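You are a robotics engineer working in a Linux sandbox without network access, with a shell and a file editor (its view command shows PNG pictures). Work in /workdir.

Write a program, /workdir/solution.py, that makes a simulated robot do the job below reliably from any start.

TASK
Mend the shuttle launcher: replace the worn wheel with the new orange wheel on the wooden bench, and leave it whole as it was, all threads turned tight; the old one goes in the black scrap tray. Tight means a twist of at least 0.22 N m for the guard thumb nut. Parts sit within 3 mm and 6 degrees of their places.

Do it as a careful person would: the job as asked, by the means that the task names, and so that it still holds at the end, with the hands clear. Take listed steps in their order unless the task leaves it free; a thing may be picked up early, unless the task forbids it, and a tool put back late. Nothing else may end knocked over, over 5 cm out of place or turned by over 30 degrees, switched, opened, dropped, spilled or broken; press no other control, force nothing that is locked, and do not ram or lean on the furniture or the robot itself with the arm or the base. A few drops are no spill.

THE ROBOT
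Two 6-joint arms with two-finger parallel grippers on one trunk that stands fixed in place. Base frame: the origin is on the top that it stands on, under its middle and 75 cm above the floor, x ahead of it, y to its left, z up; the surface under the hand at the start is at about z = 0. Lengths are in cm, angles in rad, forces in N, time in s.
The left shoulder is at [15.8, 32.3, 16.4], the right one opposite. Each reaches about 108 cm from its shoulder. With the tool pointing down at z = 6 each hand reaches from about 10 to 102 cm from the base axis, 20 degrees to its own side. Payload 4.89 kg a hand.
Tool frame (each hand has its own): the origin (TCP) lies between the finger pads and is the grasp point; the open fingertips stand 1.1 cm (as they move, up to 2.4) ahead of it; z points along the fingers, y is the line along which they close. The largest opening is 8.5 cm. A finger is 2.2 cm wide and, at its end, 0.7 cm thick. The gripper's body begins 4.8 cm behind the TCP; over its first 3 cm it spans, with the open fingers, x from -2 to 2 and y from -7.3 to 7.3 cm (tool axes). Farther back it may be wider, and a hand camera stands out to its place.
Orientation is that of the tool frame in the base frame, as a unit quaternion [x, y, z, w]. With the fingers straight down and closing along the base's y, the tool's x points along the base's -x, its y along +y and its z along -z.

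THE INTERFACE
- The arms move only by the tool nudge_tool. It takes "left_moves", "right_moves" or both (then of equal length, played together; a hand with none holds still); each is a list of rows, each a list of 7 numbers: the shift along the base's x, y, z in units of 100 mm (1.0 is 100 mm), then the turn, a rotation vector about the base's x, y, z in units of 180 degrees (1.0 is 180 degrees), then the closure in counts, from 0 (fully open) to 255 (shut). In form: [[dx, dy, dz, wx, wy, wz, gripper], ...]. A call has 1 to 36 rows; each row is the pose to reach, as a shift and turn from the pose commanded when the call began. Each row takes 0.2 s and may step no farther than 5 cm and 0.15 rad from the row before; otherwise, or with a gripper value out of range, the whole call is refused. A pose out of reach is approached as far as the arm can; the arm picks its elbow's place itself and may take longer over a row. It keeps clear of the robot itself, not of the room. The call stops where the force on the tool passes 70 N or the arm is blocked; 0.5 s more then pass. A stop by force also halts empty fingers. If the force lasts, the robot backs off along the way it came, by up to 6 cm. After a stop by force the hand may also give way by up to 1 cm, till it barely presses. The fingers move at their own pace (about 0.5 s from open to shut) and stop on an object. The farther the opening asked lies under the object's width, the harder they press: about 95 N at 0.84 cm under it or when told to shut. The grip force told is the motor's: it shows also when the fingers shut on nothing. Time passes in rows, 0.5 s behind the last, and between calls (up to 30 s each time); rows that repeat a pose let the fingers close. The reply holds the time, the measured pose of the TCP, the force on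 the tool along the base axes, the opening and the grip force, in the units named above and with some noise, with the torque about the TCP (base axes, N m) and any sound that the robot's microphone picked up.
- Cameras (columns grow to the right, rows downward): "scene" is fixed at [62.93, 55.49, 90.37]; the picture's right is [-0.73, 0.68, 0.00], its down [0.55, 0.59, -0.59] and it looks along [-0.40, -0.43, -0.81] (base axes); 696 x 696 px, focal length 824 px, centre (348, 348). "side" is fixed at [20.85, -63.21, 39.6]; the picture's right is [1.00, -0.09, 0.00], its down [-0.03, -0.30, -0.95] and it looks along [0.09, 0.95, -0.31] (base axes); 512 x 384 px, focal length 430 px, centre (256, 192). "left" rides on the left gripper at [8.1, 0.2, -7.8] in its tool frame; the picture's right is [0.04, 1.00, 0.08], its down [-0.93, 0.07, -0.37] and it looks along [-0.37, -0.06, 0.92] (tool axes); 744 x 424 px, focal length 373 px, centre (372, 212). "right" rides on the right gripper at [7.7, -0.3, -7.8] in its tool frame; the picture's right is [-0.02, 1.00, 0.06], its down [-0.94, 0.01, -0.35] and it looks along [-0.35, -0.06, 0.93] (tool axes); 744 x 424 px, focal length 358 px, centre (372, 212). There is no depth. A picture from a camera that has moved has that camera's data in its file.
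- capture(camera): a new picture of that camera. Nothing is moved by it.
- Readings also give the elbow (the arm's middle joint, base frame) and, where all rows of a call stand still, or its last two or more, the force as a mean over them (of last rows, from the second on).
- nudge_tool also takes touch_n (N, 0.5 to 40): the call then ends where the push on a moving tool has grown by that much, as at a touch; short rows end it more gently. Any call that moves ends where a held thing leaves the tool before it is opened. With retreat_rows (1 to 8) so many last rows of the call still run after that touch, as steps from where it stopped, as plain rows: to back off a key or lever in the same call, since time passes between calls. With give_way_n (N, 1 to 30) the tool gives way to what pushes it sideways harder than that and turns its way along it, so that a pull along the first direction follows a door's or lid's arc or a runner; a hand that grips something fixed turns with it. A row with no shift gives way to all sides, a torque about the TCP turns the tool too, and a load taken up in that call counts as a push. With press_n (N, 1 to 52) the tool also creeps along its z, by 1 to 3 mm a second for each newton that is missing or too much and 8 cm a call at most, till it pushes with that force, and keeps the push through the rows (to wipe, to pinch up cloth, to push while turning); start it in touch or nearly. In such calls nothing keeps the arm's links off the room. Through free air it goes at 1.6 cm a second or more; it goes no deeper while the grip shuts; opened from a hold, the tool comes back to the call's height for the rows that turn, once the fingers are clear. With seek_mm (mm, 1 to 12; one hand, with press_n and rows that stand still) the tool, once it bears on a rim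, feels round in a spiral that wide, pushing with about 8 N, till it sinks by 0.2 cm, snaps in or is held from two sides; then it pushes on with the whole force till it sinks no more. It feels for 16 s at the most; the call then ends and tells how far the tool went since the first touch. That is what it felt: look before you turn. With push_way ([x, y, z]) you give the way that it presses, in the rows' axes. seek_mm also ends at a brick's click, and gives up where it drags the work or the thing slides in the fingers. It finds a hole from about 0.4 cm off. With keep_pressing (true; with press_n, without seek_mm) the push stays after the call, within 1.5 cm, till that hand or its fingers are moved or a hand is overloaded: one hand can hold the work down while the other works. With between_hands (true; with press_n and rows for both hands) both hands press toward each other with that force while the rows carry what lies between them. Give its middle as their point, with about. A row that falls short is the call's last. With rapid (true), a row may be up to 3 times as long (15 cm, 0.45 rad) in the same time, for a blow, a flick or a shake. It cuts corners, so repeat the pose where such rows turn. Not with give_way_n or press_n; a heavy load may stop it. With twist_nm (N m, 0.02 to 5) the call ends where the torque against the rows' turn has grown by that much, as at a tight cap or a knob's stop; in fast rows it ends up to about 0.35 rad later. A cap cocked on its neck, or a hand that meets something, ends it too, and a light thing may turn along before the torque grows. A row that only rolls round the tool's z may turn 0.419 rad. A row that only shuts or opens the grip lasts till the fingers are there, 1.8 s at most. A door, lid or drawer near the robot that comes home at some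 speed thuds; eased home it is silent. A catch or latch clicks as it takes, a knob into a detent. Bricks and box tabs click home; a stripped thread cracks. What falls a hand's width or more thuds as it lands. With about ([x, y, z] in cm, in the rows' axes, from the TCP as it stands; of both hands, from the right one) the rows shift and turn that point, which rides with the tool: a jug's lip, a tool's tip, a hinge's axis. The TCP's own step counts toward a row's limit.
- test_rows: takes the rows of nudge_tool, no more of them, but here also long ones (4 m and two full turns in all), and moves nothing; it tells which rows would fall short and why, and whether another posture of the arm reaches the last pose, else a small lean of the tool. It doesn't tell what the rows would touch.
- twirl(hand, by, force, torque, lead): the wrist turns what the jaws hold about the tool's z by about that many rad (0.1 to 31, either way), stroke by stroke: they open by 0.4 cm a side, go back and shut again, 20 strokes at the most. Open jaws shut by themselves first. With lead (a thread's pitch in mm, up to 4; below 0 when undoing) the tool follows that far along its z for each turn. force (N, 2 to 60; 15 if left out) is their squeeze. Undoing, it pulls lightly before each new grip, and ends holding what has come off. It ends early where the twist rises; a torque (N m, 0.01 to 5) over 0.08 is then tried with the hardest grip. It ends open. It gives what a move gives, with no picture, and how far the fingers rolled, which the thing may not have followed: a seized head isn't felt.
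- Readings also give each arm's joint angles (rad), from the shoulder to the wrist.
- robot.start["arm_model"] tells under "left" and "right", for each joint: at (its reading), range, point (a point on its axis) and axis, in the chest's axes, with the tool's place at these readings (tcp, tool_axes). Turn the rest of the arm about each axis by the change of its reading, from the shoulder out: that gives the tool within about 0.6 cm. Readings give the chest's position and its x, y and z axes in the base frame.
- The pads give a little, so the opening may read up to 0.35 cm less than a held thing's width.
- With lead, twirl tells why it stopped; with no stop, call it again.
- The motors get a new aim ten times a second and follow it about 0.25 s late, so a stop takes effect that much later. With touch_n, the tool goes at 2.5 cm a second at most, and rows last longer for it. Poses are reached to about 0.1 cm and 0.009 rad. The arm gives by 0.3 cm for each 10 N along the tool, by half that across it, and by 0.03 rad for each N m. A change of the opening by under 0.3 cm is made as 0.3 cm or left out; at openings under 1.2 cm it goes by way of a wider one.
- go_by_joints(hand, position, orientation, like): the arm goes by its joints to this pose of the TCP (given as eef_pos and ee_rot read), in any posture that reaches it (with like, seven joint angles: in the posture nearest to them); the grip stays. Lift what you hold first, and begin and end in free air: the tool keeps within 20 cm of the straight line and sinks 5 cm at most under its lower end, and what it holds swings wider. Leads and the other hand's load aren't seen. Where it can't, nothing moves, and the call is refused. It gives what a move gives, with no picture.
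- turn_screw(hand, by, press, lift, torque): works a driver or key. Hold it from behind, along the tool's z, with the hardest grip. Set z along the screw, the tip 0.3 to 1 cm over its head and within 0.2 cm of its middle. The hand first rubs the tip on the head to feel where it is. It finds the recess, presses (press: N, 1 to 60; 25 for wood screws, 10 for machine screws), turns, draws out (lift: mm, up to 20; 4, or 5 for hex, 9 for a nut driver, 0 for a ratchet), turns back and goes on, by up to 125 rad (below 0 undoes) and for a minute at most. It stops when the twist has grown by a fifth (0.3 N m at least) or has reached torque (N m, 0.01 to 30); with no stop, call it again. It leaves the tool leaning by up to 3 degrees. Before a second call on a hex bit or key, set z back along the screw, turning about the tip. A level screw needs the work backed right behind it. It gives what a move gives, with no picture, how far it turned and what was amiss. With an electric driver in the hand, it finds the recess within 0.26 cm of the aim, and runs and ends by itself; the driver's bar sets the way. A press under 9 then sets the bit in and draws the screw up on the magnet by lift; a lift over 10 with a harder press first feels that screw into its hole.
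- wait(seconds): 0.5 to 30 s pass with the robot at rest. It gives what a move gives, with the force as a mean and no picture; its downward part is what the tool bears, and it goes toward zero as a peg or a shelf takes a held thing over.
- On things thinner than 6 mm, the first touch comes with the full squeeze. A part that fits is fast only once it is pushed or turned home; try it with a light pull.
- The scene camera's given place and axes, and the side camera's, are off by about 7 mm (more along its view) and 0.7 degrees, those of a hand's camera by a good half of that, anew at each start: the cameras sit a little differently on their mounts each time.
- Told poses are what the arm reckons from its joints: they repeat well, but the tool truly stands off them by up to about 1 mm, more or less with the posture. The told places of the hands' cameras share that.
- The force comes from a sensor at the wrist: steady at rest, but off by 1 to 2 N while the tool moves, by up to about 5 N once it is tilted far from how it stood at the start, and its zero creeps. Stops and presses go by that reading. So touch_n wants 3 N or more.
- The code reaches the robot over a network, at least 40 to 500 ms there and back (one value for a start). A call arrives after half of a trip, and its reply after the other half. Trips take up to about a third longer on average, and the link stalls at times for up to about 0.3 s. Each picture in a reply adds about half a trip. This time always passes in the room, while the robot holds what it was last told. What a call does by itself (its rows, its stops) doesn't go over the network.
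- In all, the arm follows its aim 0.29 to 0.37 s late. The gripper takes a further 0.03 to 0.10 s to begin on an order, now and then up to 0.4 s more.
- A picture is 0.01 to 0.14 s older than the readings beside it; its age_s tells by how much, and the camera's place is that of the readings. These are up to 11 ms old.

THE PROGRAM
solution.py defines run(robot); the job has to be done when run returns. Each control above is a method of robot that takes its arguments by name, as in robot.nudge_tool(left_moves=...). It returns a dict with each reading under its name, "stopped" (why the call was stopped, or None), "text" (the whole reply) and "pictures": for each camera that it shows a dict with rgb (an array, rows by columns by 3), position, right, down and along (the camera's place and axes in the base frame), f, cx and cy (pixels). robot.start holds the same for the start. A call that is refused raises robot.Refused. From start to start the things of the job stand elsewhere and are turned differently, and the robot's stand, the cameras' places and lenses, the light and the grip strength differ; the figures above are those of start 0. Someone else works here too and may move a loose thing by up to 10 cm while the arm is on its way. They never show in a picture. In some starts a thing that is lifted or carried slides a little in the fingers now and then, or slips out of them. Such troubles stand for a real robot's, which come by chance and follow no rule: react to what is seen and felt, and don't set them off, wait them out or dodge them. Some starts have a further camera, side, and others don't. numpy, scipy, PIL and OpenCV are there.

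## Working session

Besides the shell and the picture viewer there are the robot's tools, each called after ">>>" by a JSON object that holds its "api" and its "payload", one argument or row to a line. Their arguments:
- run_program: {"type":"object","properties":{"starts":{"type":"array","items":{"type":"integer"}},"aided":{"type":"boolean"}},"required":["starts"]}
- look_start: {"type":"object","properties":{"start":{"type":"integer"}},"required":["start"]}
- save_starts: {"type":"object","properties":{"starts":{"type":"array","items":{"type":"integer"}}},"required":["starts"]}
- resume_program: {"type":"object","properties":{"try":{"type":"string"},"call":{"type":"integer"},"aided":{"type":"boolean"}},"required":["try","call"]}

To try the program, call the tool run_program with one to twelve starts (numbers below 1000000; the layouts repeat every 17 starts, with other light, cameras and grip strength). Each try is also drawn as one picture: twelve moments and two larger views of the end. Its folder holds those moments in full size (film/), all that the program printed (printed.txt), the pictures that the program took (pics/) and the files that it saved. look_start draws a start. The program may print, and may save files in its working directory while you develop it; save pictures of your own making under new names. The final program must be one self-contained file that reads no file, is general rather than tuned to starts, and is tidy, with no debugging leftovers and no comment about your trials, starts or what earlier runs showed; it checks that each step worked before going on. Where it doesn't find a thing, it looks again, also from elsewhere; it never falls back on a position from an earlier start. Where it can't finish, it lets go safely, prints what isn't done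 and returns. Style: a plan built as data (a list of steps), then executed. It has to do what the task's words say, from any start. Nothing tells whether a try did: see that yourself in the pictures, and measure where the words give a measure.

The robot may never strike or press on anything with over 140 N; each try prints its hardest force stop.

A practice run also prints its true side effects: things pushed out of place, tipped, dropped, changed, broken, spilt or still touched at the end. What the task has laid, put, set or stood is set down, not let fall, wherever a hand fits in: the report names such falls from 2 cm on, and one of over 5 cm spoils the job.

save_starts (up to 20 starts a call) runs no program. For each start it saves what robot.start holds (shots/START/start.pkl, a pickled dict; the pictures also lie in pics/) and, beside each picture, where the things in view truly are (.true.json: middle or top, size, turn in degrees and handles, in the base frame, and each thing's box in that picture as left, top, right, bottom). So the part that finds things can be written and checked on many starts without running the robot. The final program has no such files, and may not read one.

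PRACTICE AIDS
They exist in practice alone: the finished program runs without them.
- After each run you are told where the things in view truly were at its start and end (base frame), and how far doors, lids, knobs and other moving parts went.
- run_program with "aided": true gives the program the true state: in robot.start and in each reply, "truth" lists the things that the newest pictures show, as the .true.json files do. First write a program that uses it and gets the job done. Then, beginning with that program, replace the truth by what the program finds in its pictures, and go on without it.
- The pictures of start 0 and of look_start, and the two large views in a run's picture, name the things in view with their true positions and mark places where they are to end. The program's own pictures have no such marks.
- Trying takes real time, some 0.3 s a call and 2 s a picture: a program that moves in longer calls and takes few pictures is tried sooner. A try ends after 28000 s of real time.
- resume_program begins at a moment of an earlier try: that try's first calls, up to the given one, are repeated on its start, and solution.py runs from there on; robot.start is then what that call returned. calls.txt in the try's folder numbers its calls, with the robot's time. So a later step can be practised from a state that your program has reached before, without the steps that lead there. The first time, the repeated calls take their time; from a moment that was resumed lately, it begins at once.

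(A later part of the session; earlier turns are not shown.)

View /workdir/v/scenes1.jpg

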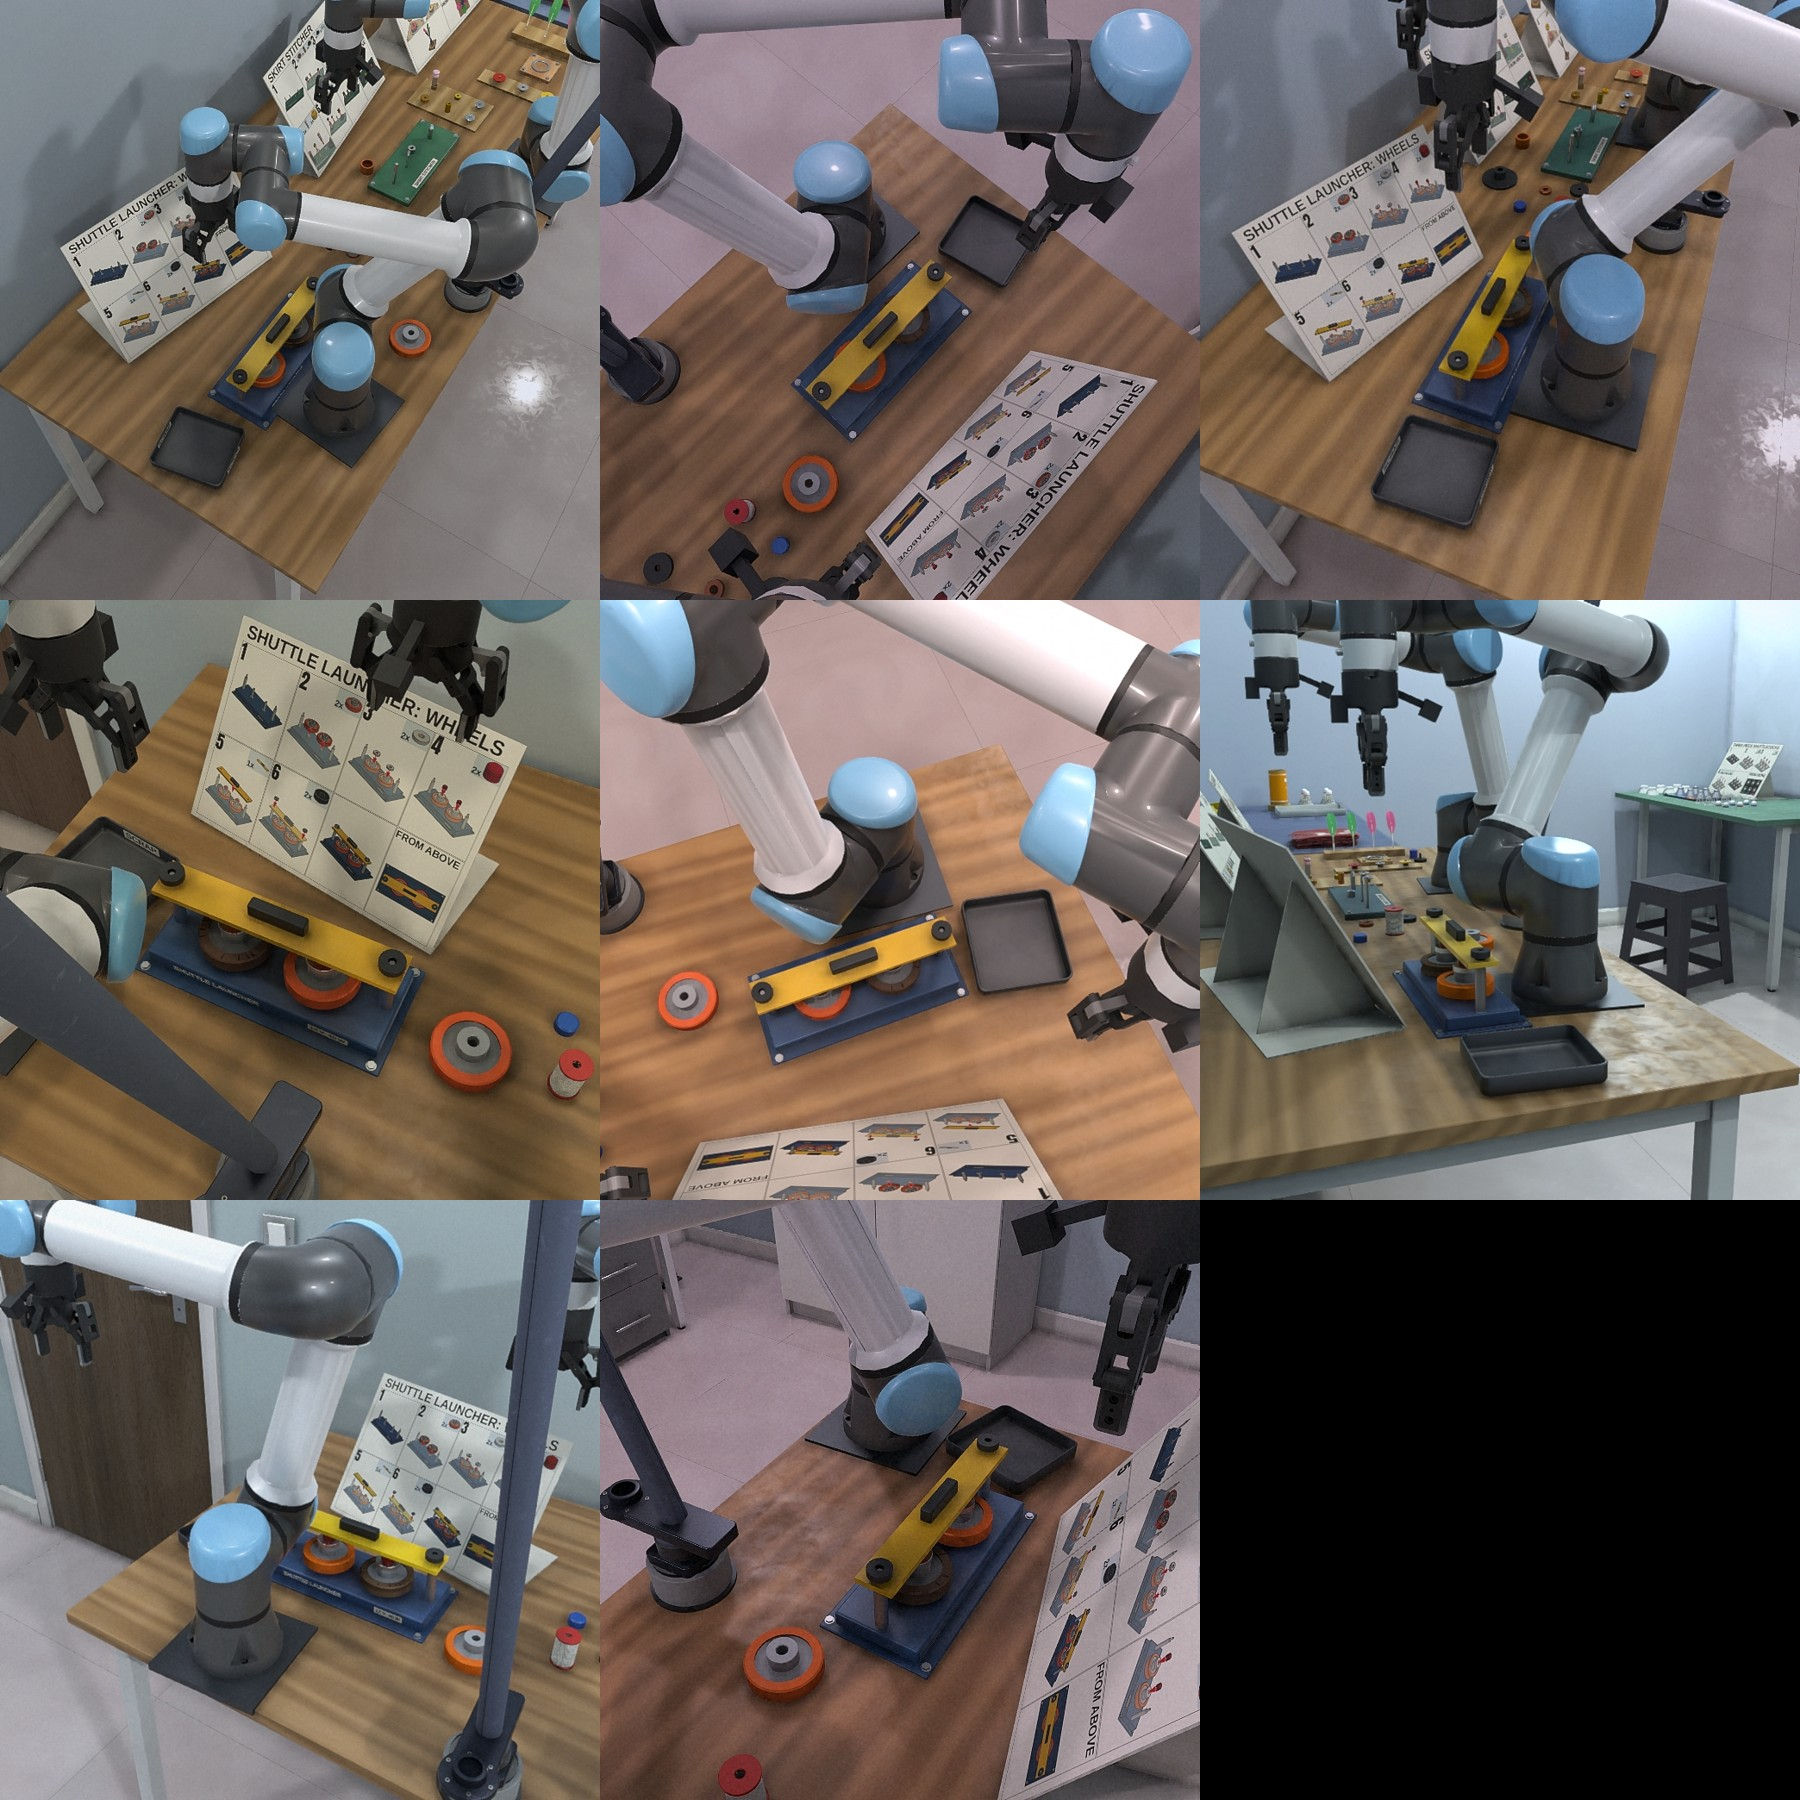

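```bash
cd /workdir && python3 -c "
import json,pickle,glob
for i in range(17):
    d=pickle.load(open(f'shots/{i}/start.pkl','rb'))
    print('==',i,d['left_eef_pos'],d['right_eef_pos'],d['pictures']['scene']['position'], list(d['pictures']), d['chest position'])
    seen={}
    for f in glob.glob(f'shots/{i}/pics/*.true.json'):
        for t in json.load(open(f))['things']:
            seen[(t['name'],tuple(t.get('centre',t.get('top'))))]=t
    for k in sorted(seen):
        t=seen[k]
        if 'switch' in k[0]: continue
        print('   ',k,t.get('size'),t.get('yaw'),t.get('tilt'),t.get('foot_top_z'))
"
```

```text
== 0 [39.26, 56.31, 35.46] [38.81, 1.97, 34.72] [62.93 55.49 90.37] ['scene', 'right', 'left', 'side'] [0.01, -0.01, 16.39]
    ('black scrap tray', (26.1, 37.2, 0.4)) [12.5, 13.9] -90.0 None None
    ('guard thumb nut', (27.1, -1.8, 11.7)) [3.1, 3.1, 1.5] -92.0 0 [10.9, 12.5]
    ('guard thumb nut', (28.2, 25.8, 11.7)) [3.1, 3.1, 1.5] -92.0 0 [10.9, 12.5]
    ('leaflet', (60.3, 20.2, 12.5)) [39.5, 18.1, 25.0] -79.0 0 [0.0, 25.0]
    ('orange wheel', (21.5, -10.5, 1.8)) [9.2, 9.2, 3.7] 129.0 0 [0.0, 3.7]
    ('orange wheel', (27.4, 6.2, 5.1)) [9.2, 9.2, 3.7] -92.0 0 [3.3, 6.9]
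    ('scrap tray', (26.1, 37.2, 1.4)) [13.5, 14.9, 2.8] -90.0 0 [0.0, 2.7]
    ('spool cap', (35.5, -26.4, 0.8)) [3.0, 3.0, 1.6] 80.0 0 [0.0, 1.6]
    ('thread spool', (28.1, -23.6, 2.6)) [3.6, 3.6, 5.2] 106.0 0 [0.0, 5.2]
    ('wheel flange', (27.4, 6.2, 7.4)) [4.1, 4.1, 0.8] -92.0 0 [6.9, 7.8]
    ('wheel flange', (27.9, 17.8, 7.4)) [4.1, 4.1, 0.8] -92.0 0 [6.9, 7.8]
    ('wheel guard', (27.6, 12.0, 11.6)) [30.7, 4.9, 2.9] -92.0 0 [10.1, 13.0]
    ('worn wheel', (27.9, 17.8, 5.1)) [9.2, 9.2, 3.7] -92.0 0 [3.3, 6.9]
== 1 [38.62, 49.44, 40.03] [38.83, 0.49, 37.69] [-43.01 122.58  79.32] ['scene', 'right', 'left', 'side'] [0.0, -0.02, 16.39]
    ('black scrap tray', (24.2, 70.0, -0.3)) [12.6, 14.6] -90.0 None None
    ('bronze ring', (35.1, -5.7, -0.2)) [2.8, 2.8, 0.8] 110.0 0 [-0.6, 0.2]
    ('guard thumb nut', (25.5, 56.9, 10.7)) [3.0, 3.0, 1.5] -89.0 0 [10.0, 11.5]
    ('guard thumb nut', (26.0, 30.1, 10.7)) [3.0, 3.0, 1.5] -89.0 0 [10.0, 11.5]
    ('hand wheel', (42.6, 1.0, 0.8)) [8.4, 8.4, 2.9] 129.0 0 [-0.6, 2.3]
    ('leaflet', (56.2, 32.6, 12.9)) [42.7, 19.6, 27.0] -74.0 0 [-0.6, 26.3]
    ('orange wheel', (20.6, 22.9, 1.2)) [8.9, 8.9, 3.6] -36.0 0 [-0.6, 2.9]
    ('orange wheel', (25.8, 37.9, 4.3)) [8.9, 8.9, 3.6] -89.0 0 [2.6, 6.1]
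    ('spindle cap', (25.6, 49.1, 7.8)) [2.4, 2.4, 1.7] -89.0 0 [7.0, 8.6]
    ('spindle cap', (25.8, 37.9, 7.8)) [2.4, 2.4, 1.7] -89.0 0 [7.0, 8.6]
    ('spool cap', (31.3, -0.9, 0.2)) [3.0, 3.0, 1.6] 53.0 0 [-0.6, 1.0]
    ('thread spool', (28.0, 8.9, 2.2)) [3.7, 3.7, 5.6] 96.0 0 [-0.6, 5.0]
    ('wheel flange', (25.6, 49.1, 6.5)) [4.0, 4.0, 0.8] -89.0 0 [6.1, 6.9]
    ('wheel flange', (25.8, 37.9, 6.5)) [4.0, 4.0, 0.8] -89.0 0 [6.1, 6.9]
    ('wheel guard', (25.7, 43.5, 10.6)) [29.8, 4.8, 2.8] -89.0 0 [9.2, 12.0]
    ('worn wheel', (25.6, 49.1, 4.3)) [8.9, 8.9, 3.6] -89.0 0 [2.6, 6.1]
== 2 [25.04, 64.39, 46.78] [38.85, 2.13, 36.31] [-57.97 -49.99  47.82] ['scene', 'right', 'left', 'side'] [0.03, 0.02, 16.39]
    ('bronze ring', (36.0, -14.6, 0.2)) [3.0, 3.0, 0.8] 129.0 0 [-0.2, 0.6]
    ('cork chuck', (43.1, -20.7, 1.2)) [3.7, 3.7, 2.8] 130.0 0 [-0.2, 2.6]
    ('guard thumb nut', (24.5, 48.5, 10.8)) [2.9, 2.9, 1.4] -85.0 0 [10.1, 11.5]
    ('guard thumb nut', (26.6, 22.8, 10.8)) [2.9, 2.9, 1.4] -85.0 0 [10.1, 11.5]
    ('hand wheel', (44.8, -10.3, 1.3)) [8.0, 8.0, 2.8] 80.0 0 [-0.2, 2.7]
    ('orange wheel', (23.5, 7.6, 1.6)) [8.6, 8.6, 3.4] -23.0 0 [-0.2, 3.3]
    ('orange wheel', (25.1, 41.1, 4.6)) [8.6, 8.6, 3.4] -85.0 0 [2.9, 6.3]
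    ('spindle cap', (25.1, 41.1, 8.0)) [2.3, 2.3, 1.6] -85.0 0 [7.1, 8.8]
    ('spindle cap', (26.0, 30.3, 8.0)) [2.3, 2.3, 1.6] -85.0 0 [7.1, 8.8]
    ('spool cap', (39.4, -4.6, 0.6)) [2.9, 2.9, 1.5] 129.0 0 [-0.2, 1.4]
    ('spool seat', (26.4, -14.3, 0.3)) [4.1, 4.1, 1.0] 86.0 0 [-0.2, 0.8]
    ('thread spool', (28.8, -0.5, 2.6)) [3.9, 3.9, 5.4] 131.0 0 [-0.2, 5.3]
    ('wheel flange', (25.1, 41.1, 6.7)) [3.8, 3.8, 0.8] -85.0 0 [6.3, 7.1]
    ('wheel flange', (26.0, 30.3, 6.7)) [3.8, 3.8, 0.8] -85.0 0 [6.3, 7.1]
    ('wheel guard', (25.6, 35.7, 10.6)) [28.7, 4.6, 2.7] -85.0 0 [9.3, 12.0]
    ('worn wheel', (26.0, 30.3, 4.6)) [8.6, 8.6, 3.4] -85.0 0 [2.9, 6.3]
== 3 [39.88, 45.03, 40.58] [38.57, 4.81, 34.48] [-35.45 119.08  92.3 ] ['scene', 'right', 'left', 'side'] [0.01, 0.0, 16.41]
    ('black scrap tray', (25.2, 67.2, 0.3)) [12.1, 13.3] -75.0 None None
    ('bronze ring', (32.6, -7.5, 0.4)) [3.2, 3.2, 0.8] 97.0 0 [-0.1, 0.8]
    ('cork chuck', (41.9, -12.5, 1.3)) [3.6, 3.6, 2.7] 85.0 0 [-0.1, 2.6]
    ('guard thumb nut', (27.2, 26.5, 11.3)) [3.0, 3.0, 1.5] -90.0 0 [10.5, 12.0]
    ('guard thumb nut', (27.4, 53.2, 11.3)) [3.0, 3.0, 1.5] -90.0 0 [10.5, 12.0]
    ('hand wheel', (44.8, -5.0, 1.5)) [7.5, 7.5, 3.1] 76.0 0 [-0.1, 3.1]
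    ('orange wheel', (27.2, 34.3, 4.9)) [8.9, 8.9, 3.6] -90.0 0 [3.1, 6.7]
    ('orange wheel', (39.8, 6.5, 1.7)) [8.9, 8.9, 3.6] -17.0 0 [-0.1, 3.5]
    ('spindle cap', (27.2, 34.3, 8.3)) [2.4, 2.4, 1.7] -90.0 0 [7.5, 9.2]
    ('spindle cap', (27.3, 45.5, 8.3)) [2.4, 2.4, 1.7] -90.0 0 [7.5, 9.2]
    ('spool cap', (34.4, 0.3, 0.7)) [2.8, 2.8, 1.5] 90.0 0 [-0.1, 1.4]
    ('thread spool', (27.8, 0.9, 2.5)) [3.8, 3.8, 5.1] 113.0 0 [-0.1, 5.0]
    ('wheel flange', (27.2, 34.3, 7.1)) [4.0, 4.0, 0.8] -90.0 0 [6.7, 7.5]
    ('wheel flange', (27.3, 45.5, 7.1)) [4.0, 4.0, 0.8] -90.0 0 [6.7, 7.5]
    ('wheel guard', (27.3, 39.9, 11.1)) [29.7, 4.7, 2.8] -90.0 0 [9.7, 12.5]
    ('worn wheel', (27.3, 45.5, 4.9)) [8.9, 8.9, 3.6] -90.0 0 [3.1, 6.7]
== 4 [34.94, 90.06, 32.76] [38.3, 6.34, 33.11] [ 70.34 112.72  66.77] ['scene', 'right', 'left', 'side'] [-0.01, -0.0, 16.42]
    ('black scrap tray', (31.4, 71.7, 0.3)) [12.8, 14.3] -84.0 None None
    ('bronze ring', (34.3, -3.2, 0.3)) [3.2, 3.2, 0.8] 105.0 0 [-0.1, 0.7]
    ('cork chuck', (43.5, -8.5, 1.2)) [3.3, 3.3, 2.5] 144.0 0 [-0.1, 2.4]
    ('guard thumb nut', (29.0, 31.6, 12.2)) [3.2, 3.2, 1.6] -93.0 0 [11.4, 13.0]
    ('guard thumb nut', (30.3, 60.5, 12.2)) [3.2, 3.2, 1.6] -93.0 0 [11.4, 13.0]
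    ('hand wheel', (42.9, 4.0, 1.5)) [7.4, 7.4, 3.1] 122.0 0 [-0.1, 3.0]
    ('orange wheel', (29.4, 40.0, 5.3)) [9.6, 9.6, 3.8] -93.0 0 [3.3, 7.2]
    ('orange wheel', (30.0, 19.8, 1.8)) [9.6, 9.6, 3.8] 123.0 0 [-0.1, 3.8]
    ('spindle cap', (29.4, 40.0, 9.0)) [2.6, 2.6, 1.8] -93.0 0 [8.1, 9.9]
    ('spindle cap', (29.9, 52.1, 9.0)) [2.6, 2.6, 1.8] -93.0 0 [8.1, 9.9]
    ('spool cap', (34.2, 7.8, 0.6)) [2.6, 2.6, 1.4] 98.0 0 [-0.1, 1.3]
    ('thread spool', (29.1, 5.2, 2.7)) [3.7, 3.7, 5.6] 98.0 0 [-0.1, 5.5]
    ('wheel flange', (29.4, 40.0, 7.6)) [4.3, 4.3, 0.9] -93.0 0 [7.2, 8.0]
    ('wheel flange', (29.9, 52.1, 7.6)) [4.3, 4.3, 0.9] -93.0 0 [7.2, 8.0]
    ('wheel guard', (29.7, 46.0, 12.0)) [32.1, 5.1, 3.0] -93.0 0 [10.5, 13.5]
    ('worn wheel', (29.9, 52.1, 5.3)) [9.6, 9.6, 3.8] -93.0 0 [3.3, 7.2]
== 5 [14.35, 66.09, 34.71] [38.54, 4.75, 36.31] [-11.75 -44.67 102.3 ] ['scene', 'right', 'left', 'side'] [0.01, 0.0, 16.39]
    ('black scrap tray', (23.6, 65.1, 0.2)) [13.0, 14.3] -75.0 None None
    ('bronze ring', (27.3, -12.7, 0.2)) [2.9, 2.9, 0.8] 126.0 0 [-0.1, 0.6]
    ('cork chuck', (40.1, -20.4, 1.2)) [3.5, 3.5, 2.6] 39.0 0 [-0.1, 2.5]
    ('guard thumb nut', (23.1, 25.1, 11.0)) [2.9, 2.9, 1.5] -93.0 0 [10.2, 11.7]
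    ('guard thumb nut', (24.5, 51.3, 11.0)) [2.9, 2.9, 1.5] -93.0 0 [10.2, 11.7]
    ('hand wheel', (37.5, -2.0, 1.4)) [8.1, 8.1, 3.0] 65.0 0 [-0.1, 2.9]
    ('leaflet', (49.4, 32.6, 12.2)) [39.0, 17.9, 24.6] -83.0 0 [-0.1, 24.5]
    ('orange wheel', (9.2, 17.2, 1.6)) [8.7, 8.7, 3.5] 147.0 0 [-0.1, 3.4]
    ('orange wheel', (23.5, 32.7, 4.7)) [8.7, 8.7, 3.5] -93.0 0 [3.0, 6.5]
    ('scrap tray', (23.6, 65.1, 1.2)) [14.0, 15.3, 2.7] -75.0 0 [-0.1, 2.6]
    ('spool cap', (29.6, 0.8, 0.6)) [2.7, 2.7, 1.5] 110.0 0 [-0.1, 1.3]
    ('thread spool', (24.1, 5.3, 2.4)) [3.7, 3.7, 5.1] 32.0 0 [-0.1, 4.9]
    ('wheel flange', (23.5, 32.7, 6.8)) [3.9, 3.9, 0.8] -93.0 0 [6.5, 7.2]
    ('wheel flange', (24.1, 43.7, 6.8)) [3.9, 3.9, 0.8] -93.0 0 [6.5, 7.2]
    ('wheel guard', (23.8, 38.2, 10.8)) [29.1, 4.7, 2.7] -93.0 0 [9.5, 12.2]
    ('worn wheel', (24.1, 43.7, 4.7)) [8.7, 8.7, 3.5] -93.0 0 [3.0, 6.5]
== 6 [38.45, 53.05, 37.52] [56.09, 0.01, 30.65] [ 54.25 -55.09  62.56] ['scene', 'right', 'left', 'side'] [-0.0, 0.0, 16.41]
    ('black scrap tray', (26.0, 35.6, 0.0)) [12.3, 13.1] -79.0 None None
    ('guard thumb nut', (22.8, -4.9, 11.5)) [3.1, 3.1, 1.6] -92.0 0 [10.7, 12.3]
    ('guard thumb nut', (23.8, 23.1, 11.5)) [3.1, 3.1, 1.6] -92.0 0 [10.7, 12.3]
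    ('leaflet', (51.7, 10.8, 13.8)) [44.9, 20.6, 28.3] -85.0 0 [-0.4, 28.0]
    ('orange wheel', (22.9, -15.1, 1.5)) [9.3, 9.3, 3.7] -48.0 0 [-0.4, 3.4]
    ('orange wheel', (23.5, 15.0, 4.8)) [9.3, 9.3, 3.7] -92.0 0 [3.0, 6.7]
    ('scrap tray', (26.0, 35.6, 1.0)) [13.3, 14.1, 2.7] -79.0 0 [-0.4, 2.3]
    ('wheel flange', (23.1, 3.2, 7.1)) [4.2, 4.2, 0.8] -92.0 0 [6.7, 7.5]
    ('wheel flange', (23.5, 15.0, 7.1)) [4.2, 4.2, 0.8] -92.0 0 [6.7, 7.5]
    ('wheel guard', (23.3, 9.1, 11.4)) [31.2, 5.0, 2.9] -92.0 0 [9.9, 12.8]
    ('worn wheel', (23.1, 3.2, 4.8)) [9.3, 9.3, 3.7] -92.0 0 [3.0, 6.7]
== 7 [20.69, 92.44, 35.49] [38.48, 5.35, 34.52] [67.96 92.58 89.77] ['scene', 'right', 'left', 'side'] [0.0, -0.01, 16.39]
    ('black scrap tray', (29.9, 66.4, 0.2)) [12.4, 13.6] -77.0 None None
    ('bronze ring', (33.3, -9.2, 0.2)) [2.8, 2.8, 0.8] 78.0 0 [-0.2, 0.6]
    ('cork chuck', (44.7, -13.9, 1.1)) [3.4, 3.4, 2.6] 52.0 0 [-0.2, 2.4]
    ('guard thumb nut', (28.5, 27.4, 11.2)) [3.0, 3.0, 1.5] -93.0 0 [10.5, 11.9]
    ('guard thumb nut', (29.8, 54.2, 11.2)) [3.0, 3.0, 1.5] -93.0 0 [10.5, 11.9]
    ('hand wheel', (43.3, -0.1, 1.4)) [7.7, 7.7, 3.2] 41.0 0 [-0.2, 3.0]
    ('orange wheel', (28.8, 13.2, 1.6)) [9.0, 9.0, 3.6] 85.0 0 [-0.2, 3.4]
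    ('orange wheel', (29.4, 46.4, 4.8)) [9.0, 9.0, 3.6] -93.0 0 [3.0, 6.6]
    ('scrap tray', (29.9, 66.4, 1.1)) [13.3, 14.6, 2.6] -77.0 0 [-0.2, 2.4]
    ('spool cap', (32.3, 4.9, 0.5)) [2.7, 2.7, 1.4] 45.0 0 [-0.2, 1.2]
    ('spool seat', (26.8, -6.3, 0.3)) [4.5, 4.5, 1.0] 77.0 0 [-0.2, 0.8]
    ('thread spool', (27.3, 0.9, 2.7)) [4.1, 4.1, 5.9] 101.0 0 [-0.2, 5.7]
    ('wheel flange', (28.9, 35.2, 7.0)) [4.0, 4.0, 0.8] -93.0 0 [6.6, 7.4]
    ('wheel flange', (29.4, 46.4, 7.0)) [4.0, 4.0, 0.8] -93.0 0 [6.6, 7.4]
    ('wheel guard', (29.2, 40.8, 11.1)) [29.9, 4.8, 2.8] -93.0 0 [9.7, 12.4]
    ('worn wheel', (28.9, 35.2, 4.8)) [9.0, 9.0, 3.6] -93.0 0 [3.0, 6.6]
== 8 [40.93, 50.36, 38.68] [38.84, 0.4, 35.5] [-14.12 123.4   89.92] ['scene', 'right', 'left', 'side'] [-0.01, 0.0, 16.41]
    ('black scrap tray', (25.0, 58.3, 0.3)) [13.9, 14.6] -105.0 None None
    ('bronze ring', (30.0, -13.1, 0.3)) [3.0, 3.0, 0.8] 121.0 0 [-0.1, 0.7]
    ('guard thumb nut', (25.2, 17.1, 11.6)) [3.1, 3.1, 1.5] -93.0 0 [10.8, 12.4]
    ('guard thumb nut', (26.7, 44.7, 11.6)) [3.1, 3.1, 1.5] -93.0 0 [10.8, 12.4]
    ('hand wheel', (41.5, -11.9, 1.3)) [8.2, 8.2, 2.8] 35.0 0 [-0.1, 2.7]
    ('leaflet', (59.8, 31.9, 12.2)) [39.1, 17.9, 24.7] -95.0 0 [-0.1, 24.6]
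    ('orange wheel', (6.0, 20.5, 1.7)) [9.2, 9.2, 3.7] -131.0 0 [-0.1, 3.6]
    ('orange wheel', (25.7, 25.1, 5.0)) [9.2, 9.2, 3.7] -93.0 0 [3.2, 6.9]
    ('spindle cap', (25.7, 25.1, 8.6)) [2.5, 2.5, 1.7] -93.0 0 [7.7, 9.5]
    ('spindle cap', (26.2, 36.6, 8.6)) [2.5, 2.5, 1.7] -93.0 0 [7.7, 9.5]
    ('spool cap', (34.8, -5.5, 0.7)) [3.0, 3.0, 1.6] 138.0 0 [-0.1, 1.5]
    ('thread spool', (28.1, -4.8, 2.8)) [3.6, 3.6, 5.8] 96.0 0 [-0.1, 5.7]
    ('wheel flange', (25.7, 25.1, 7.3)) [4.1, 4.1, 0.8] -93.0 0 [6.9, 7.7]
    ('wheel flange', (26.2, 36.6, 7.3)) [4.1, 4.1, 0.8] -93.0 0 [6.9, 7.7]
    ('wheel guard', (25.9, 30.9, 11.5)) [30.7, 4.9, 2.9] -93.0 0 [10.0, 12.9]
    ('worn wheel', (26.2, 36.6, 5.0)) [9.2, 9.2, 3.7] -93.0 0 [3.2, 6.9]
== 9 [33.56, 45.01, 36.33] [38.81, 0.13, 36.93] [-36.51 111.03 153.87] ['scene', 'right', 'left', 'side'] [-0.01, 0.01, 16.41]
    ('black scrap tray', (22.5, 67.6, -0.2)) [12.5, 14.6] -73.0 None None
    ('bronze ring', (32.1, -3.2, -0.2)) [2.8, 2.8, 0.8] 137.0 0 [-0.5, 0.2]
    ('cork chuck', (40.8, -17.3, 0.8)) [3.5, 3.5, 2.6] 71.0 0 [-0.5, 2.1]
    ('guard thumb nut', (22.2, 54.0, 11.1)) [3.0, 3.0, 1.5] -85.0 0 [10.3, 11.8]
    ('guard thumb nut', (24.6, 26.8, 11.1)) [3.0, 3.0, 1.5] -85.0 0 [10.3, 11.8]
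    ('hand wheel', (43.3, 1.9, 1.0)) [8.6, 8.6, 3.1] 144.0 0 [-0.5, 2.6]
    ('leaflet', (54.5, 39.5, 12.9)) [42.5, 19.5, 26.8] -98.0 0 [-0.5, 26.3]
    ('orange wheel', (3.3, 19.2, 1.3)) [9.1, 9.1, 3.6] -11.0 0 [-0.5, 3.1]
    ('orange wheel', (22.9, 46.1, 4.5)) [9.1, 9.1, 3.6] -85.0 0 [2.7, 6.4]
    ('spool cap', (33.2, 8.5, 0.2)) [2.7, 2.7, 1.4] 103.0 0 [-0.5, 0.9]
    ('spool seat', (26.4, -5.3, -0.1)) [4.2, 4.2, 1.0] 71.0 0 [-0.5, 0.4]
    ('thread spool', (27.8, 6.7, 2.4)) [3.5, 3.5, 5.8] 137.0 0 [-0.5, 5.3]
    ('wheel flange', (22.9, 46.1, 6.8)) [4.1, 4.1, 0.8] -85.0 0 [6.4, 7.2]
    ('wheel flange', (23.9, 34.7, 6.8)) [4.1, 4.1, 0.8] -85.0 0 [6.4, 7.2]
    ('wheel guard', (23.4, 40.4, 10.9)) [30.4, 4.9, 2.8] -85.0 0 [9.5, 12.3]
    ('worn wheel', (23.9, 34.7, 4.5)) [9.1, 9.1, 3.6] -85.0 0 [2.7, 6.4]
== 10 [37.45, 51.89, 34.5] [47.41, 2.88, 38.85] [ 46.97  14.85 101.76] ['scene', 'right', 'left', 'side'] [-0.0, 0.01, 16.41]
    ('black scrap tray', (26.6, 58.3, -0.5)) [12.1, 13.4] -79.0 None None
    ('bronze ring', (34.1, -14.3, -0.4)) [2.9, 2.9, 0.8] 88.0 0 [-0.8, 0.0]
    ('guard thumb nut', (26.0, 44.2, 10.2)) [2.9, 2.9, 1.5] -89.0 0 [9.5, 11.0]
    ('guard thumb nut', (26.5, 18.0, 10.2)) [2.9, 2.9, 1.5] -89.0 0 [9.5, 11.0]
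    ('hand wheel', (42.3, -9.2, 0.6)) [7.5, 7.5, 2.9] 83.0 0 [-0.8, 2.0]
    ('leaflet', (54.5, 27.8, 12.0)) [40.6, 18.6, 25.6] -90.0 0 [-0.8, 24.8]
    ('orange wheel', (26.4, 25.6, 4.0)) [8.7, 8.7, 3.5] -89.0 0 [2.3, 5.7]
    ('orange wheel', (33.7, 6.8, 0.9)) [8.7, 8.7, 3.5] -44.0 0 [-0.8, 2.6]
    ('scrap tray', (26.6, 58.3, 0.5)) [13.0, 14.3, 2.6] -79.0 0 [-0.8, 1.8]
    ('spool cap', (36.9, -3.0, -0.1)) [2.6, 2.6, 1.4] 90.0 0 [-0.8, 0.6]
    ('thread spool', (28.9, -3.6, 1.8)) [3.7, 3.7, 5.2] 33.0 0 [-0.8, 4.4]
    ('wheel flange', (26.1, 36.6, 6.1)) [3.9, 3.9, 0.8] -89.0 0 [5.7, 6.5]
    ('wheel flange', (26.4, 25.6, 6.1)) [3.9, 3.9, 0.8] -89.0 0 [5.7, 6.5]
    ('wheel guard', (26.3, 31.1, 10.1)) [29.1, 4.7, 2.7] -89.0 0 [8.7, 11.5]
    ('worn wheel', (26.1, 36.6, 4.0)) [8.7, 8.7, 3.5] -89.0 0 [2.3, 5.7]
== 11 [26.93, 39.09, 35.64] [46.64, 8.91, 34.87] [ 1.98 99.09 78.89] ['scene', 'right', 'left', 'side'] [-0.0, -0.01, 16.39]
    ('black scrap tray', (22.8, 64.9, -0.6)) [12.8, 14.2] -89.0 None None
    ('bronze ring', (27.1, -7.4, -0.5)) [2.9, 2.9, 0.8] 91.0 0 [-0.9, -0.2]
    ('guard thumb nut', (22.7, 24.8, 11.0)) [3.1, 3.1, 1.6] -92.0 0 [10.2, 11.7]
    ('guard thumb nut', (23.9, 52.8, 11.0)) [3.1, 3.1, 1.6] -92.0 0 [10.2, 11.7]
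    ('hand wheel', (38.5, -8.1, 0.6)) [8.4, 8.4, 3.0] 126.0 0 [-0.9, 2.1]
    ('leaflet', (47.9, 34.3, 11.6)) [39.5, 18.1, 25.0] -110.0 0 [-0.9, 24.0]
    ('orange wheel', (21.5, 11.6, 0.9)) [9.3, 9.3, 3.7] -68.0 0 [-0.9, 2.8]
    ('orange wheel', (23.6, 44.6, 4.3)) [9.3, 9.3, 3.7] -92.0 0 [2.4, 6.1]
    ('scrap tray', (22.8, 64.9, 0.4)) [13.8, 15.2, 2.6] -89.0 0 [-0.9, 1.7]
    ('spool cap', (30.7, 0.8, -0.2)) [2.9, 2.9, 1.5] 63.0 0 [-0.9, 0.6]
    ('thread spool', (21.0, 1.8, 1.9)) [3.6, 3.6, 5.6] 87.0 0 [-0.9, 4.7]
    ('wheel flange', (23.1, 32.9, 6.5)) [4.2, 4.2, 0.8] -92.0 0 [6.1, 7.0]
    ('wheel flange', (23.6, 44.6, 6.5)) [4.2, 4.2, 0.8] -92.0 0 [6.1, 7.0]
    ('wheel guard', (23.3, 38.8, 10.8)) [31.1, 5.0, 2.9] -92.0 0 [9.3, 12.3]
    ('worn wheel', (23.1, 32.9, 4.3)) [9.3, 9.3, 3.7] -92.0 0 [2.4, 6.1]
== 12 [21.1, 32.64, 30.5] [38.55, 4.74, 33.51] [-19.94 -16.63  87.05] ['scene', 'right', 'left', 'side'] [0.02, -0.0, 16.41]
    ('black scrap tray', (23.6, 39.3, 0.2)) [13.7, 13.6] -95.0 None None
    ('guard thumb nut', (22.4, 26.2, 11.5)) [3.1, 3.1, 1.5] -86.0 0 [10.7, 12.3]
    ('guard thumb nut', (24.4, -1.4, 11.5)) [3.1, 3.1, 1.5] -86.0 0 [10.7, 12.3]
    ('leaflet', (46.0, 16.0, 12.3)) [39.7, 18.2, 25.1] -96.0 0 [-0.2, 24.8]
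    ('orange wheel', (23.8, 6.6, 4.9)) [9.3, 9.3, 3.7] -86.0 0 [3.0, 6.7]
    ('orange wheel', (24.8, -12.3, 1.6)) [9.3, 9.3, 3.7] -133.0 0 [-0.2, 3.5]
    ('scrap tray', (23.6, 39.3, 1.2)) [14.7, 14.5, 2.8] -95.0 0 [-0.2, 2.6]
    ('spindle cap', (23.0, 18.2, 8.5)) [2.5, 2.5, 1.7] -86.0 0 [7.6, 9.4]
    ('spindle cap', (23.8, 6.6, 8.5)) [2.5, 2.5, 1.7] -86.0 0 [7.6, 9.4]
    ('spool cap', (33.9, -20.8, 0.5)) [2.7, 2.7, 1.5] 145.0 0 [-0.2, 1.2]
    ('thread spool', (26.8, -23.2, 2.5)) [3.7, 3.7, 5.6] 54.0 0 [-0.2, 5.3]
    ('wheel flange', (23.0, 18.2, 7.2)) [4.1, 4.1, 0.8] -86.0 0 [6.7, 7.6]
    ('wheel flange', (23.8, 6.6, 7.2)) [4.1, 4.1, 0.8] -86.0 0 [6.7, 7.6]
    ('wheel guard', (23.4, 12.4, 11.4)) [30.8, 4.9, 2.9] -86.0 0 [9.9, 12.8]
    ('worn wheel', (23.0, 18.2, 4.9)) [9.3, 9.3, 3.7] -86.0 0 [3.0, 6.7]
== 13 [45.52, 57.76, 32.35] [47.35, 3.32, 29.87] [56.02 30.21 97.95] ['scene', 'right', 'left', 'side'] [-0.01, -0.01, 16.39]
    ('black scrap tray', (24.8, 58.4, 0.0)) [13.1, 13.9] -98.0 None None
    ('cork chuck', (45.7, -19.6, 0.8)) [3.3, 3.3, 2.5] 106.0 0 [-0.4, 2.1]
    ('guard thumb nut', (23.5, 46.5, 10.3)) [2.8, 2.8, 1.4] -86.0 0 [9.6, 11.1]
    ('guard thumb nut', (25.2, 21.2, 10.3)) [2.8, 2.8, 1.4] -86.0 0 [9.6, 11.1]
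    ('hand wheel', (43.2, -11.8, 1.1)) [8.1, 8.1, 3.0] 82.0 0 [-0.4, 2.6]
    ('leaflet', (52.2, 26.8, 12.7)) [41.5, 19.0, 26.2] -99.0 0 [-0.4, 25.8]
    ('leaflet', (61.0, -27.0, 12.7)) [41.5, 19.0, 26.2] -99.0 0 [-0.4, 25.8]
    ('orange wheel', (19.8, 9.6, 1.3)) [8.5, 8.5, 3.4] 115.0 0 [-0.4, 3.0]
    ('orange wheel', (24.7, 28.5, 4.3)) [8.5, 8.5, 3.4] -86.0 0 [2.6, 6.0]
    ('scrap tray', (24.8, 58.4, 0.9)) [14.1, 14.9, 2.7] -98.0 0 [-0.4, 2.3]
    ('spool cap', (36.8, -6.4, 0.3)) [2.6, 2.6, 1.4] 136.0 0 [-0.4, 1.0]
    ('wheel flange', (24.0, 39.2, 6.4)) [3.8, 3.8, 0.8] -86.0 0 [6.0, 6.7]
    ('wheel flange', (24.7, 28.5, 6.4)) [3.8, 3.8, 0.8] -86.0 0 [6.0, 6.7]
    ('wheel guard', (24.3, 33.9, 10.2)) [28.2, 4.5, 2.6] -86.0 0 [8.9, 11.5]
    ('worn wheel', (24.0, 39.2, 4.3)) [8.5, 8.5, 3.4] -86.0 0 [2.6, 6.0]
== 14 [33.97, 44.64, 32.81] [46.82, 7.79, 36.38] [ 43.44 160.29  42.3 ] ['scene', 'right', 'left', 'side'] [-0.0, 0.02, 16.4]
    ('black scrap tray', (17.8, 68.5, -0.1)) [12.3, 14.6] -89.0 None None
    ('bronze ring', (32.4, -6.6, -0.1)) [3.0, 3.0, 0.8] 99.0 0 [-0.5, 0.3]
    ('guard thumb nut', (21.0, 53.6, 10.1)) [2.8, 2.8, 1.4] -84.0 0 [9.4, 10.8]
    ('guard thumb nut', (23.5, 28.7, 10.1)) [2.8, 2.8, 1.4] -84.0 0 [9.4, 10.8]
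    ('hand wheel', (44.6, -2.1, 1.1)) [7.5, 7.5, 3.2] 55.0 0 [-0.5, 2.7]
    ('leaflet', (47.0, 34.7, 13.0)) [42.6, 19.5, 26.9] -72.0 0 [-0.5, 26.4]
    ('orange wheel', (14.7, 15.0, 1.2)) [8.3, 8.3, 3.3] -13.0 0 [-0.5, 2.9]
    ('orange wheel', (21.7, 46.4, 4.1)) [8.3, 8.3, 3.3] -84.0 0 [2.5, 5.8]
    ('scrap tray', (17.8, 68.5, 0.8)) [13.2, 15.6, 2.7] -89.0 0 [-0.5, 2.2]
    ('spindle cap', (21.7, 46.4, 7.4)) [2.2, 2.2, 1.6] -84.0 0 [6.6, 8.2]
    ('spool cap', (34.4, 5.1, 0.2)) [2.7, 2.7, 1.4] 72.0 0 [-0.5, 0.9]
    ('thread spool', (27.4, 0.9, 2.1)) [3.8, 3.8, 5.2] 81.0 0 [-0.5, 4.8]
    ('wheel flange', (21.7, 46.4, 6.2)) [3.7, 3.7, 0.7] -84.0 0 [5.8, 6.6]
    ('wheel flange', (22.8, 36.0, 6.2)) [3.7, 3.7, 0.7] -84.0 0 [5.8, 6.6]
    ('wheel guard', (22.3, 41.2, 10.0)) [27.8, 4.4, 2.6] -84.0 0 [8.7, 11.3]
    ('worn wheel', (22.8, 36.0, 4.1)) [8.3, 8.3, 3.3] -84.0 0 [2.5, 5.8]
== 15 [15.96, 80.06, 38.53] [46.78, 8.04, 34.71] [-67.13 -10.74  84.2 ] ['scene', 'right', 'left', 'side'] [0.01, -0.01, 16.41]
    ('black scrap tray', (28.7, 58.5, -0.1)) [13.9, 13.4] -110.0 None None
    ('guard thumb nut', (28.9, 18.1, 11.3)) [3.1, 3.1, 1.5] -94.0 0 [10.5, 12.1]
    ('guard thumb nut', (30.7, 45.9, 11.3)) [3.1, 3.1, 1.5] -94.0 0 [10.5, 12.1]
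    ('hand wheel', (38.7, -17.4, 1.0)) [8.2, 8.2, 3.1] 94.0 0 [-0.5, 2.6]
    ('leaflet', (52.1, 24.7, 12.5)) [41.1, 18.9, 26.0] -107.0 0 [-0.5, 25.5]
    ('orange wheel', (22.8, 8.1, 1.3)) [9.3, 9.3, 3.7] -152.0 0 [-0.5, 3.2]
    ('orange wheel', (30.2, 37.8, 4.6)) [9.3, 9.3, 3.7] -94.0 0 [2.8, 6.5]
    ('spindle cap', (29.4, 26.2, 8.2)) [2.5, 2.5, 1.8] -94.0 0 [7.4, 9.1]
    ('spindle cap', (30.2, 37.8, 8.2)) [2.5, 2.5, 1.8] -94.0 0 [7.4, 9.1]
    ('spool cap', (38.3, -4.6, 0.3)) [2.8, 2.8, 1.5] 135.0 0 [-0.5, 1.0]
    ('thread spool', (28.2, -4.5, 2.3)) [3.8, 3.8, 5.6] 97.0 0 [-0.5, 5.1]
    ('wheel flange', (29.4, 26.2, 6.9)) [4.1, 4.1, 0.8] -94.0 0 [6.5, 7.3]
    ('wheel flange', (30.2, 37.8, 6.9)) [4.1, 4.1, 0.8] -94.0 0 [6.5, 7.3]
    ('wheel guard', (29.8, 32.0, 11.1)) [30.9, 4.9, 2.9] -94.0 0 [9.7, 12.6]
    ('worn wheel', (29.4, 26.2, 4.6)) [9.3, 9.3, 3.7] -94.0 0 [2.8, 6.5]
== 16 [38.53, 53.48, 34.49] [47.33, 3.75, 40.18] [ 52.81 -41.71  67.05] ['scene', 'right', 'left', 'side'] [-0.0, -0.01, 16.4]
    ('black scrap tray', (26.7, 43.9, -0.1)) [13.6, 14.5] -110.0 None None
    ('guard thumb nut', (26.3, 3.1, 11.0)) [3.0, 3.0, 1.5] -93.0 0 [10.3, 11.8]
    ('guard thumb nut', (27.8, 30.2, 11.0)) [3.0, 3.0, 1.5] -93.0 0 [10.3, 11.8]
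    ('leaflet', (52.4, 13.0, 13.6)) [44.5, 20.4, 28.1] -80.0 0 [-0.5, 27.6]
    ('orange wheel', (18.5, -5.9, 1.3)) [9.1, 9.1, 3.6] 155.0 0 [-0.5, 3.1]
    ('orange wheel', (27.3, 22.3, 4.5)) [9.1, 9.1, 3.6] -93.0 0 [2.7, 6.4]
    ('scrap tray', (26.7, 43.9, 1.0)) [14.6, 15.5, 3.0] -110.0 0 [-0.5, 2.5]
    ('wheel flange', (26.7, 10.9, 6.8)) [4.0, 4.0, 0.8] -93.0 0 [6.4, 7.2]
    ('wheel flange', (27.3, 22.3, 6.8)) [4.0, 4.0, 0.8] -93.0 0 [6.4, 7.2]
    ('wheel guard', (27.0, 16.6, 10.9)) [30.2, 4.8, 2.8] -93.0 0 [9.5, 12.3]
    ('worn wheel', (26.7, 10.9, 4.5)) [9.1, 9.1, 3.6] -93.0 0 [2.7, 6.4]
```

```bash
cd /workdir && python3 -c "
from PIL import Image
import pickle
im=Image.fromarray(pickle.load(open(f'shots/12/start.pkl','rb'))['pictures']['scene']['rgb'])
im.crop((140,0,640,560)).resize((1500,1680),Image.LANCZOS).save('v/leaf.jpg',quality=90)
for i in range(17):
    d=pickle.load(open(f'shots/{i}/start.pkl','rb'))
    print(i,d['left_ee_rot'],d['left_joint angles'],d['right_ee_rot'],d['right_joint angles'],d['arm_model']['left']['point'][:2],d['arm_model']['right']['point'][0],d['pictures']['side']['position'], d['pictures']['right']['f'], d['pictures']['right']['rgb'].shape, d['right_gripper_width'])
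"
```

```text
0 [0.001, 1.0, -0.002, -0.002] [-0.785, -0.368, 0.0, 1.845, 1.471, 1.571, -0.787] [0.0, 1.0, 0.0, 0.0] [0.682, 0.094, 0.0, 1.471, 1.566, 1.571, 0.682] [[6.0, 42.0, 0.0], [15.76, 32.25, 0.0]] [6.0, -42.0, 0.0] [ 20.85 -63.21  39.6 ] 358.3 (424, 744, 3) 8.51
1 [0.001, 1.0, 0.001, 0.001] [-0.637, -0.426, 0.0, 1.763, 1.339, 1.571, -0.639] [0.0, 1.0, 0.0, 0.0] [0.66, 0.07, 0.0, 1.422, 1.491, 1.571, 0.66] [[6.0, 42.0, 0.0], [14.2, 30.9, 0.0]] [6.0, -42.0, 0.0] [ 13.61 118.62  55.59] 363.3 (424, 744, 3) 8.52
2 [0.001, 1.0, 0.0, 0.001] [2.749, -1.196, 0.0, 1.283, 0.086, 1.571, 2.747] [0.0, 1.0, -0.002, 0.003] [0.688, 0.099, 0.0, 1.426, 1.527, 1.576, 0.688] [[6.0, 42.0, 0.0], [0.72, 54.75, 0.0]] [6.0, -42.0, 0.0] [ 57.98 -39.51  53.67] 321.1 (424, 744, 3) 8.53
3 [0.0, 1.0, 0.0, 0.0] [-0.496, -0.407, 0.0, 1.737, 1.33, 1.571, -0.496] [0.0, 1.0, 0.001, -0.001] [0.724, 0.147, 0.0, 1.419, 1.566, 1.567, 0.724] [[6.0, 42.0, 0.0], [12.56, 29.86, 0.0]] [6.0, -42.0, 0.0] [-19.6  113.54  33.76] 393.2 (424, 744, 3) 8.53
4 [0.0, 1.0, -0.001, 0.0] [-1.271, 0.126, 0.0, 1.485, 1.611, 1.571, -1.269] [0.0, 1.0, 0.0, 0.0] [0.749, 0.175, 0.0, 1.421, 1.595, 1.571, 0.749] [[6.0, 42.0, 0.0], [19.18, 37.91, 0.0]] [6.0, -42.0, 0.0] [-26.43 118.15  34.58] 361.0 (424, 744, 3) 8.52
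5 [0.0, 1.0, 0.0, 0.0] [2.459, -1.459, 0.0, 1.731, 0.272, 1.571, 2.459] [0.0, 1.0, 0.0, 0.0] [0.724, 0.147, 0.0, 1.372, 1.518, 1.571, 0.724] [[6.0, 42.0, 0.0], [-2.71, 52.7, 0.0]] [6.0, -42.0, 0.0] [ 27.58 -43.88  42.07] 339.8 (424, 744, 3) 8.52
6 [-0.001, 1.0, 0.001, 0.0] [-0.73, -0.415, 0.0, 1.822, 1.408, 1.571, -0.728] [0.0, 1.0, 0.0, 0.0] [0.49, 0.356, 0.0, 1.25, 1.606, 1.571, 0.49] [[6.0, 42.0, 0.0], [15.19, 31.71, 0.0]] [6.0, -42.0, 0.0] [ -2.56 -96.9   54.24] 346.9 (424, 744, 3) 8.51
7 [0.0, 1.0, 0.0, 0.0] [-1.546, 0.038, 0.0, 1.511, 1.55, 1.571, -1.546] [0.001, 1.0, 0.0, 0.0] [0.735, 0.157, 0.0, 1.405, 1.562, 1.571, 0.735] [[6.0, 42.0, 0.0], [19.8, 41.66, 0.0]] [6.0, -42.0, 0.0] [ 13.73 168.63  62.14] 339.1 (424, 744, 3) 8.52
8 [-0.002, 1.0, 0.001, 0.001] [-0.618, -0.37, 0.0, 1.766, 1.398, 1.571, -0.614] [0.001, 1.0, 0.0, -0.001] [0.66, 0.066, 0.0, 1.482, 1.546, 1.571, 0.661] [[6.0, 42.0, 0.0], [13.99, 30.75, 0.0]] [6.0, -42.0, 0.0] [-57.64 166.98  50.7 ] 338.2 (424, 744, 3) 8.51
9 [0.0, 1.0, 0.0, 0.0] [-0.614, -0.597, 0.0, 1.936, 1.339, 1.571, -0.614] [0.0, 1.0, 0.0, 0.0] [0.654, 0.061, 0.0, 1.452, 1.511, 1.571, 0.654] [[6.0, 42.0, 0.0], [13.96, 30.72, 0.0]] [6.0, -42.0, 0.0] [-17.61 189.87  61.04] 332.1 (424, 744, 3) 8.51
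10 [0.0, 1.0, 0.0, 0.0] [-0.724, -0.461, 0.0, 1.923, 1.464, 1.571, -0.724] [0.0, 1.0, 0.0, -0.001] [0.604, 0.257, 0.0, 1.171, 1.428, 1.571, 0.604] [[6.0, 42.0, 0.0], [15.14, 31.66, 0.0]] [6.0, -42.0, 0.0] [  7.23 -47.47  47.81] 382.9 (424, 744, 3) 8.52
11 [0.0, 1.0, 0.0, 0.0] [-0.55, -0.798, 0.0, 2.011, 1.213, 1.571, -0.548] [0.001, 1.0, 0.0, -0.001] [0.689, 0.353, 0.0, 1.147, 1.499, 1.569, 0.691] [[6.0, 42.0, 0.0], [13.2, 30.23, 0.0]] [6.0, -42.0, 0.0] [ 15.68 197.88  47.2 ] 323.7 (424, 744, 3) 8.53
12 [-0.001, 1.0, 0.001, 0.0] [-0.297, -0.963, 0.0, 2.168, 1.206, 1.573, -0.295] [0.0, 1.0, 0.0, 0.0] [0.724, 0.145, 0.0, 1.445, 1.592, 1.571, 0.724] [[6.0, 42.0, 0.0], [10.02, 28.8, 0.0]] [6.0, -42.0, 0.0] [-66.63 -54.32  64.48] 380.4 (424, 744, 3) 8.53
13 [0.002, 1.0, 0.001, 0.0] [-0.7, -0.209, 0.0, 1.817, 1.609, 1.571, -0.703] [0.001, 1.0, 0.0, 0.0] [0.611, 0.258, 0.0, 1.4, 1.656, 1.571, 0.613] [[6.0, 42.0, 0.0], [14.89, 31.45, 0.0]] [6.0, -42.0, 0.0] [-27.14 134.17  60.19] 340.1 (424, 744, 3) 8.51
14 [0.0, 1.0, 0.0, 0.001] [-0.592, -0.604, 0.0, 2.032, 1.428, 1.571, -0.592] [0.0, 1.0, 0.0, 0.0] [0.674, 0.335, 0.0, 1.133, 1.47, 1.571, 0.674] [[6.0, 42.0, 0.0], [13.7, 30.55, 0.0]] [6.0, -42.0, 0.0] [ -4.76  22.82 104.42] 382.7 (424, 744, 3) 8.53
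15 [0.0, 1.0, -0.001, 0.0] [-1.662, -0.281, 0.0, 1.71, 1.428, 1.571, -1.662] [0.0, 1.0, 0.0, 0.0] [0.677, 0.335, 0.0, 1.175, 1.51, 1.571, 0.677] [[6.0, 42.0, 0.0], [19.74, 43.25, 0.0]] [6.0, -42.0, 0.0] [ 53.47 -39.61  47.42] 334.1 (424, 744, 3) 8.53
16 [0.001, 1.0, 0.0, 0.0] [-0.738, -0.419, 0.0, 1.901, 1.482, 1.569, -0.74] [-0.001, 1.0, 0.0, 0.0] [0.616, 0.278, 0.0, 1.112, 1.388, 1.571, 0.616] [[6.0, 42.0, 0.0], [15.29, 31.79, 0.0]] [6.0, -42.0, 0.0] [ 4.92 -2.2  97.89] 316.3 (424, 744, 3) 8.51
```

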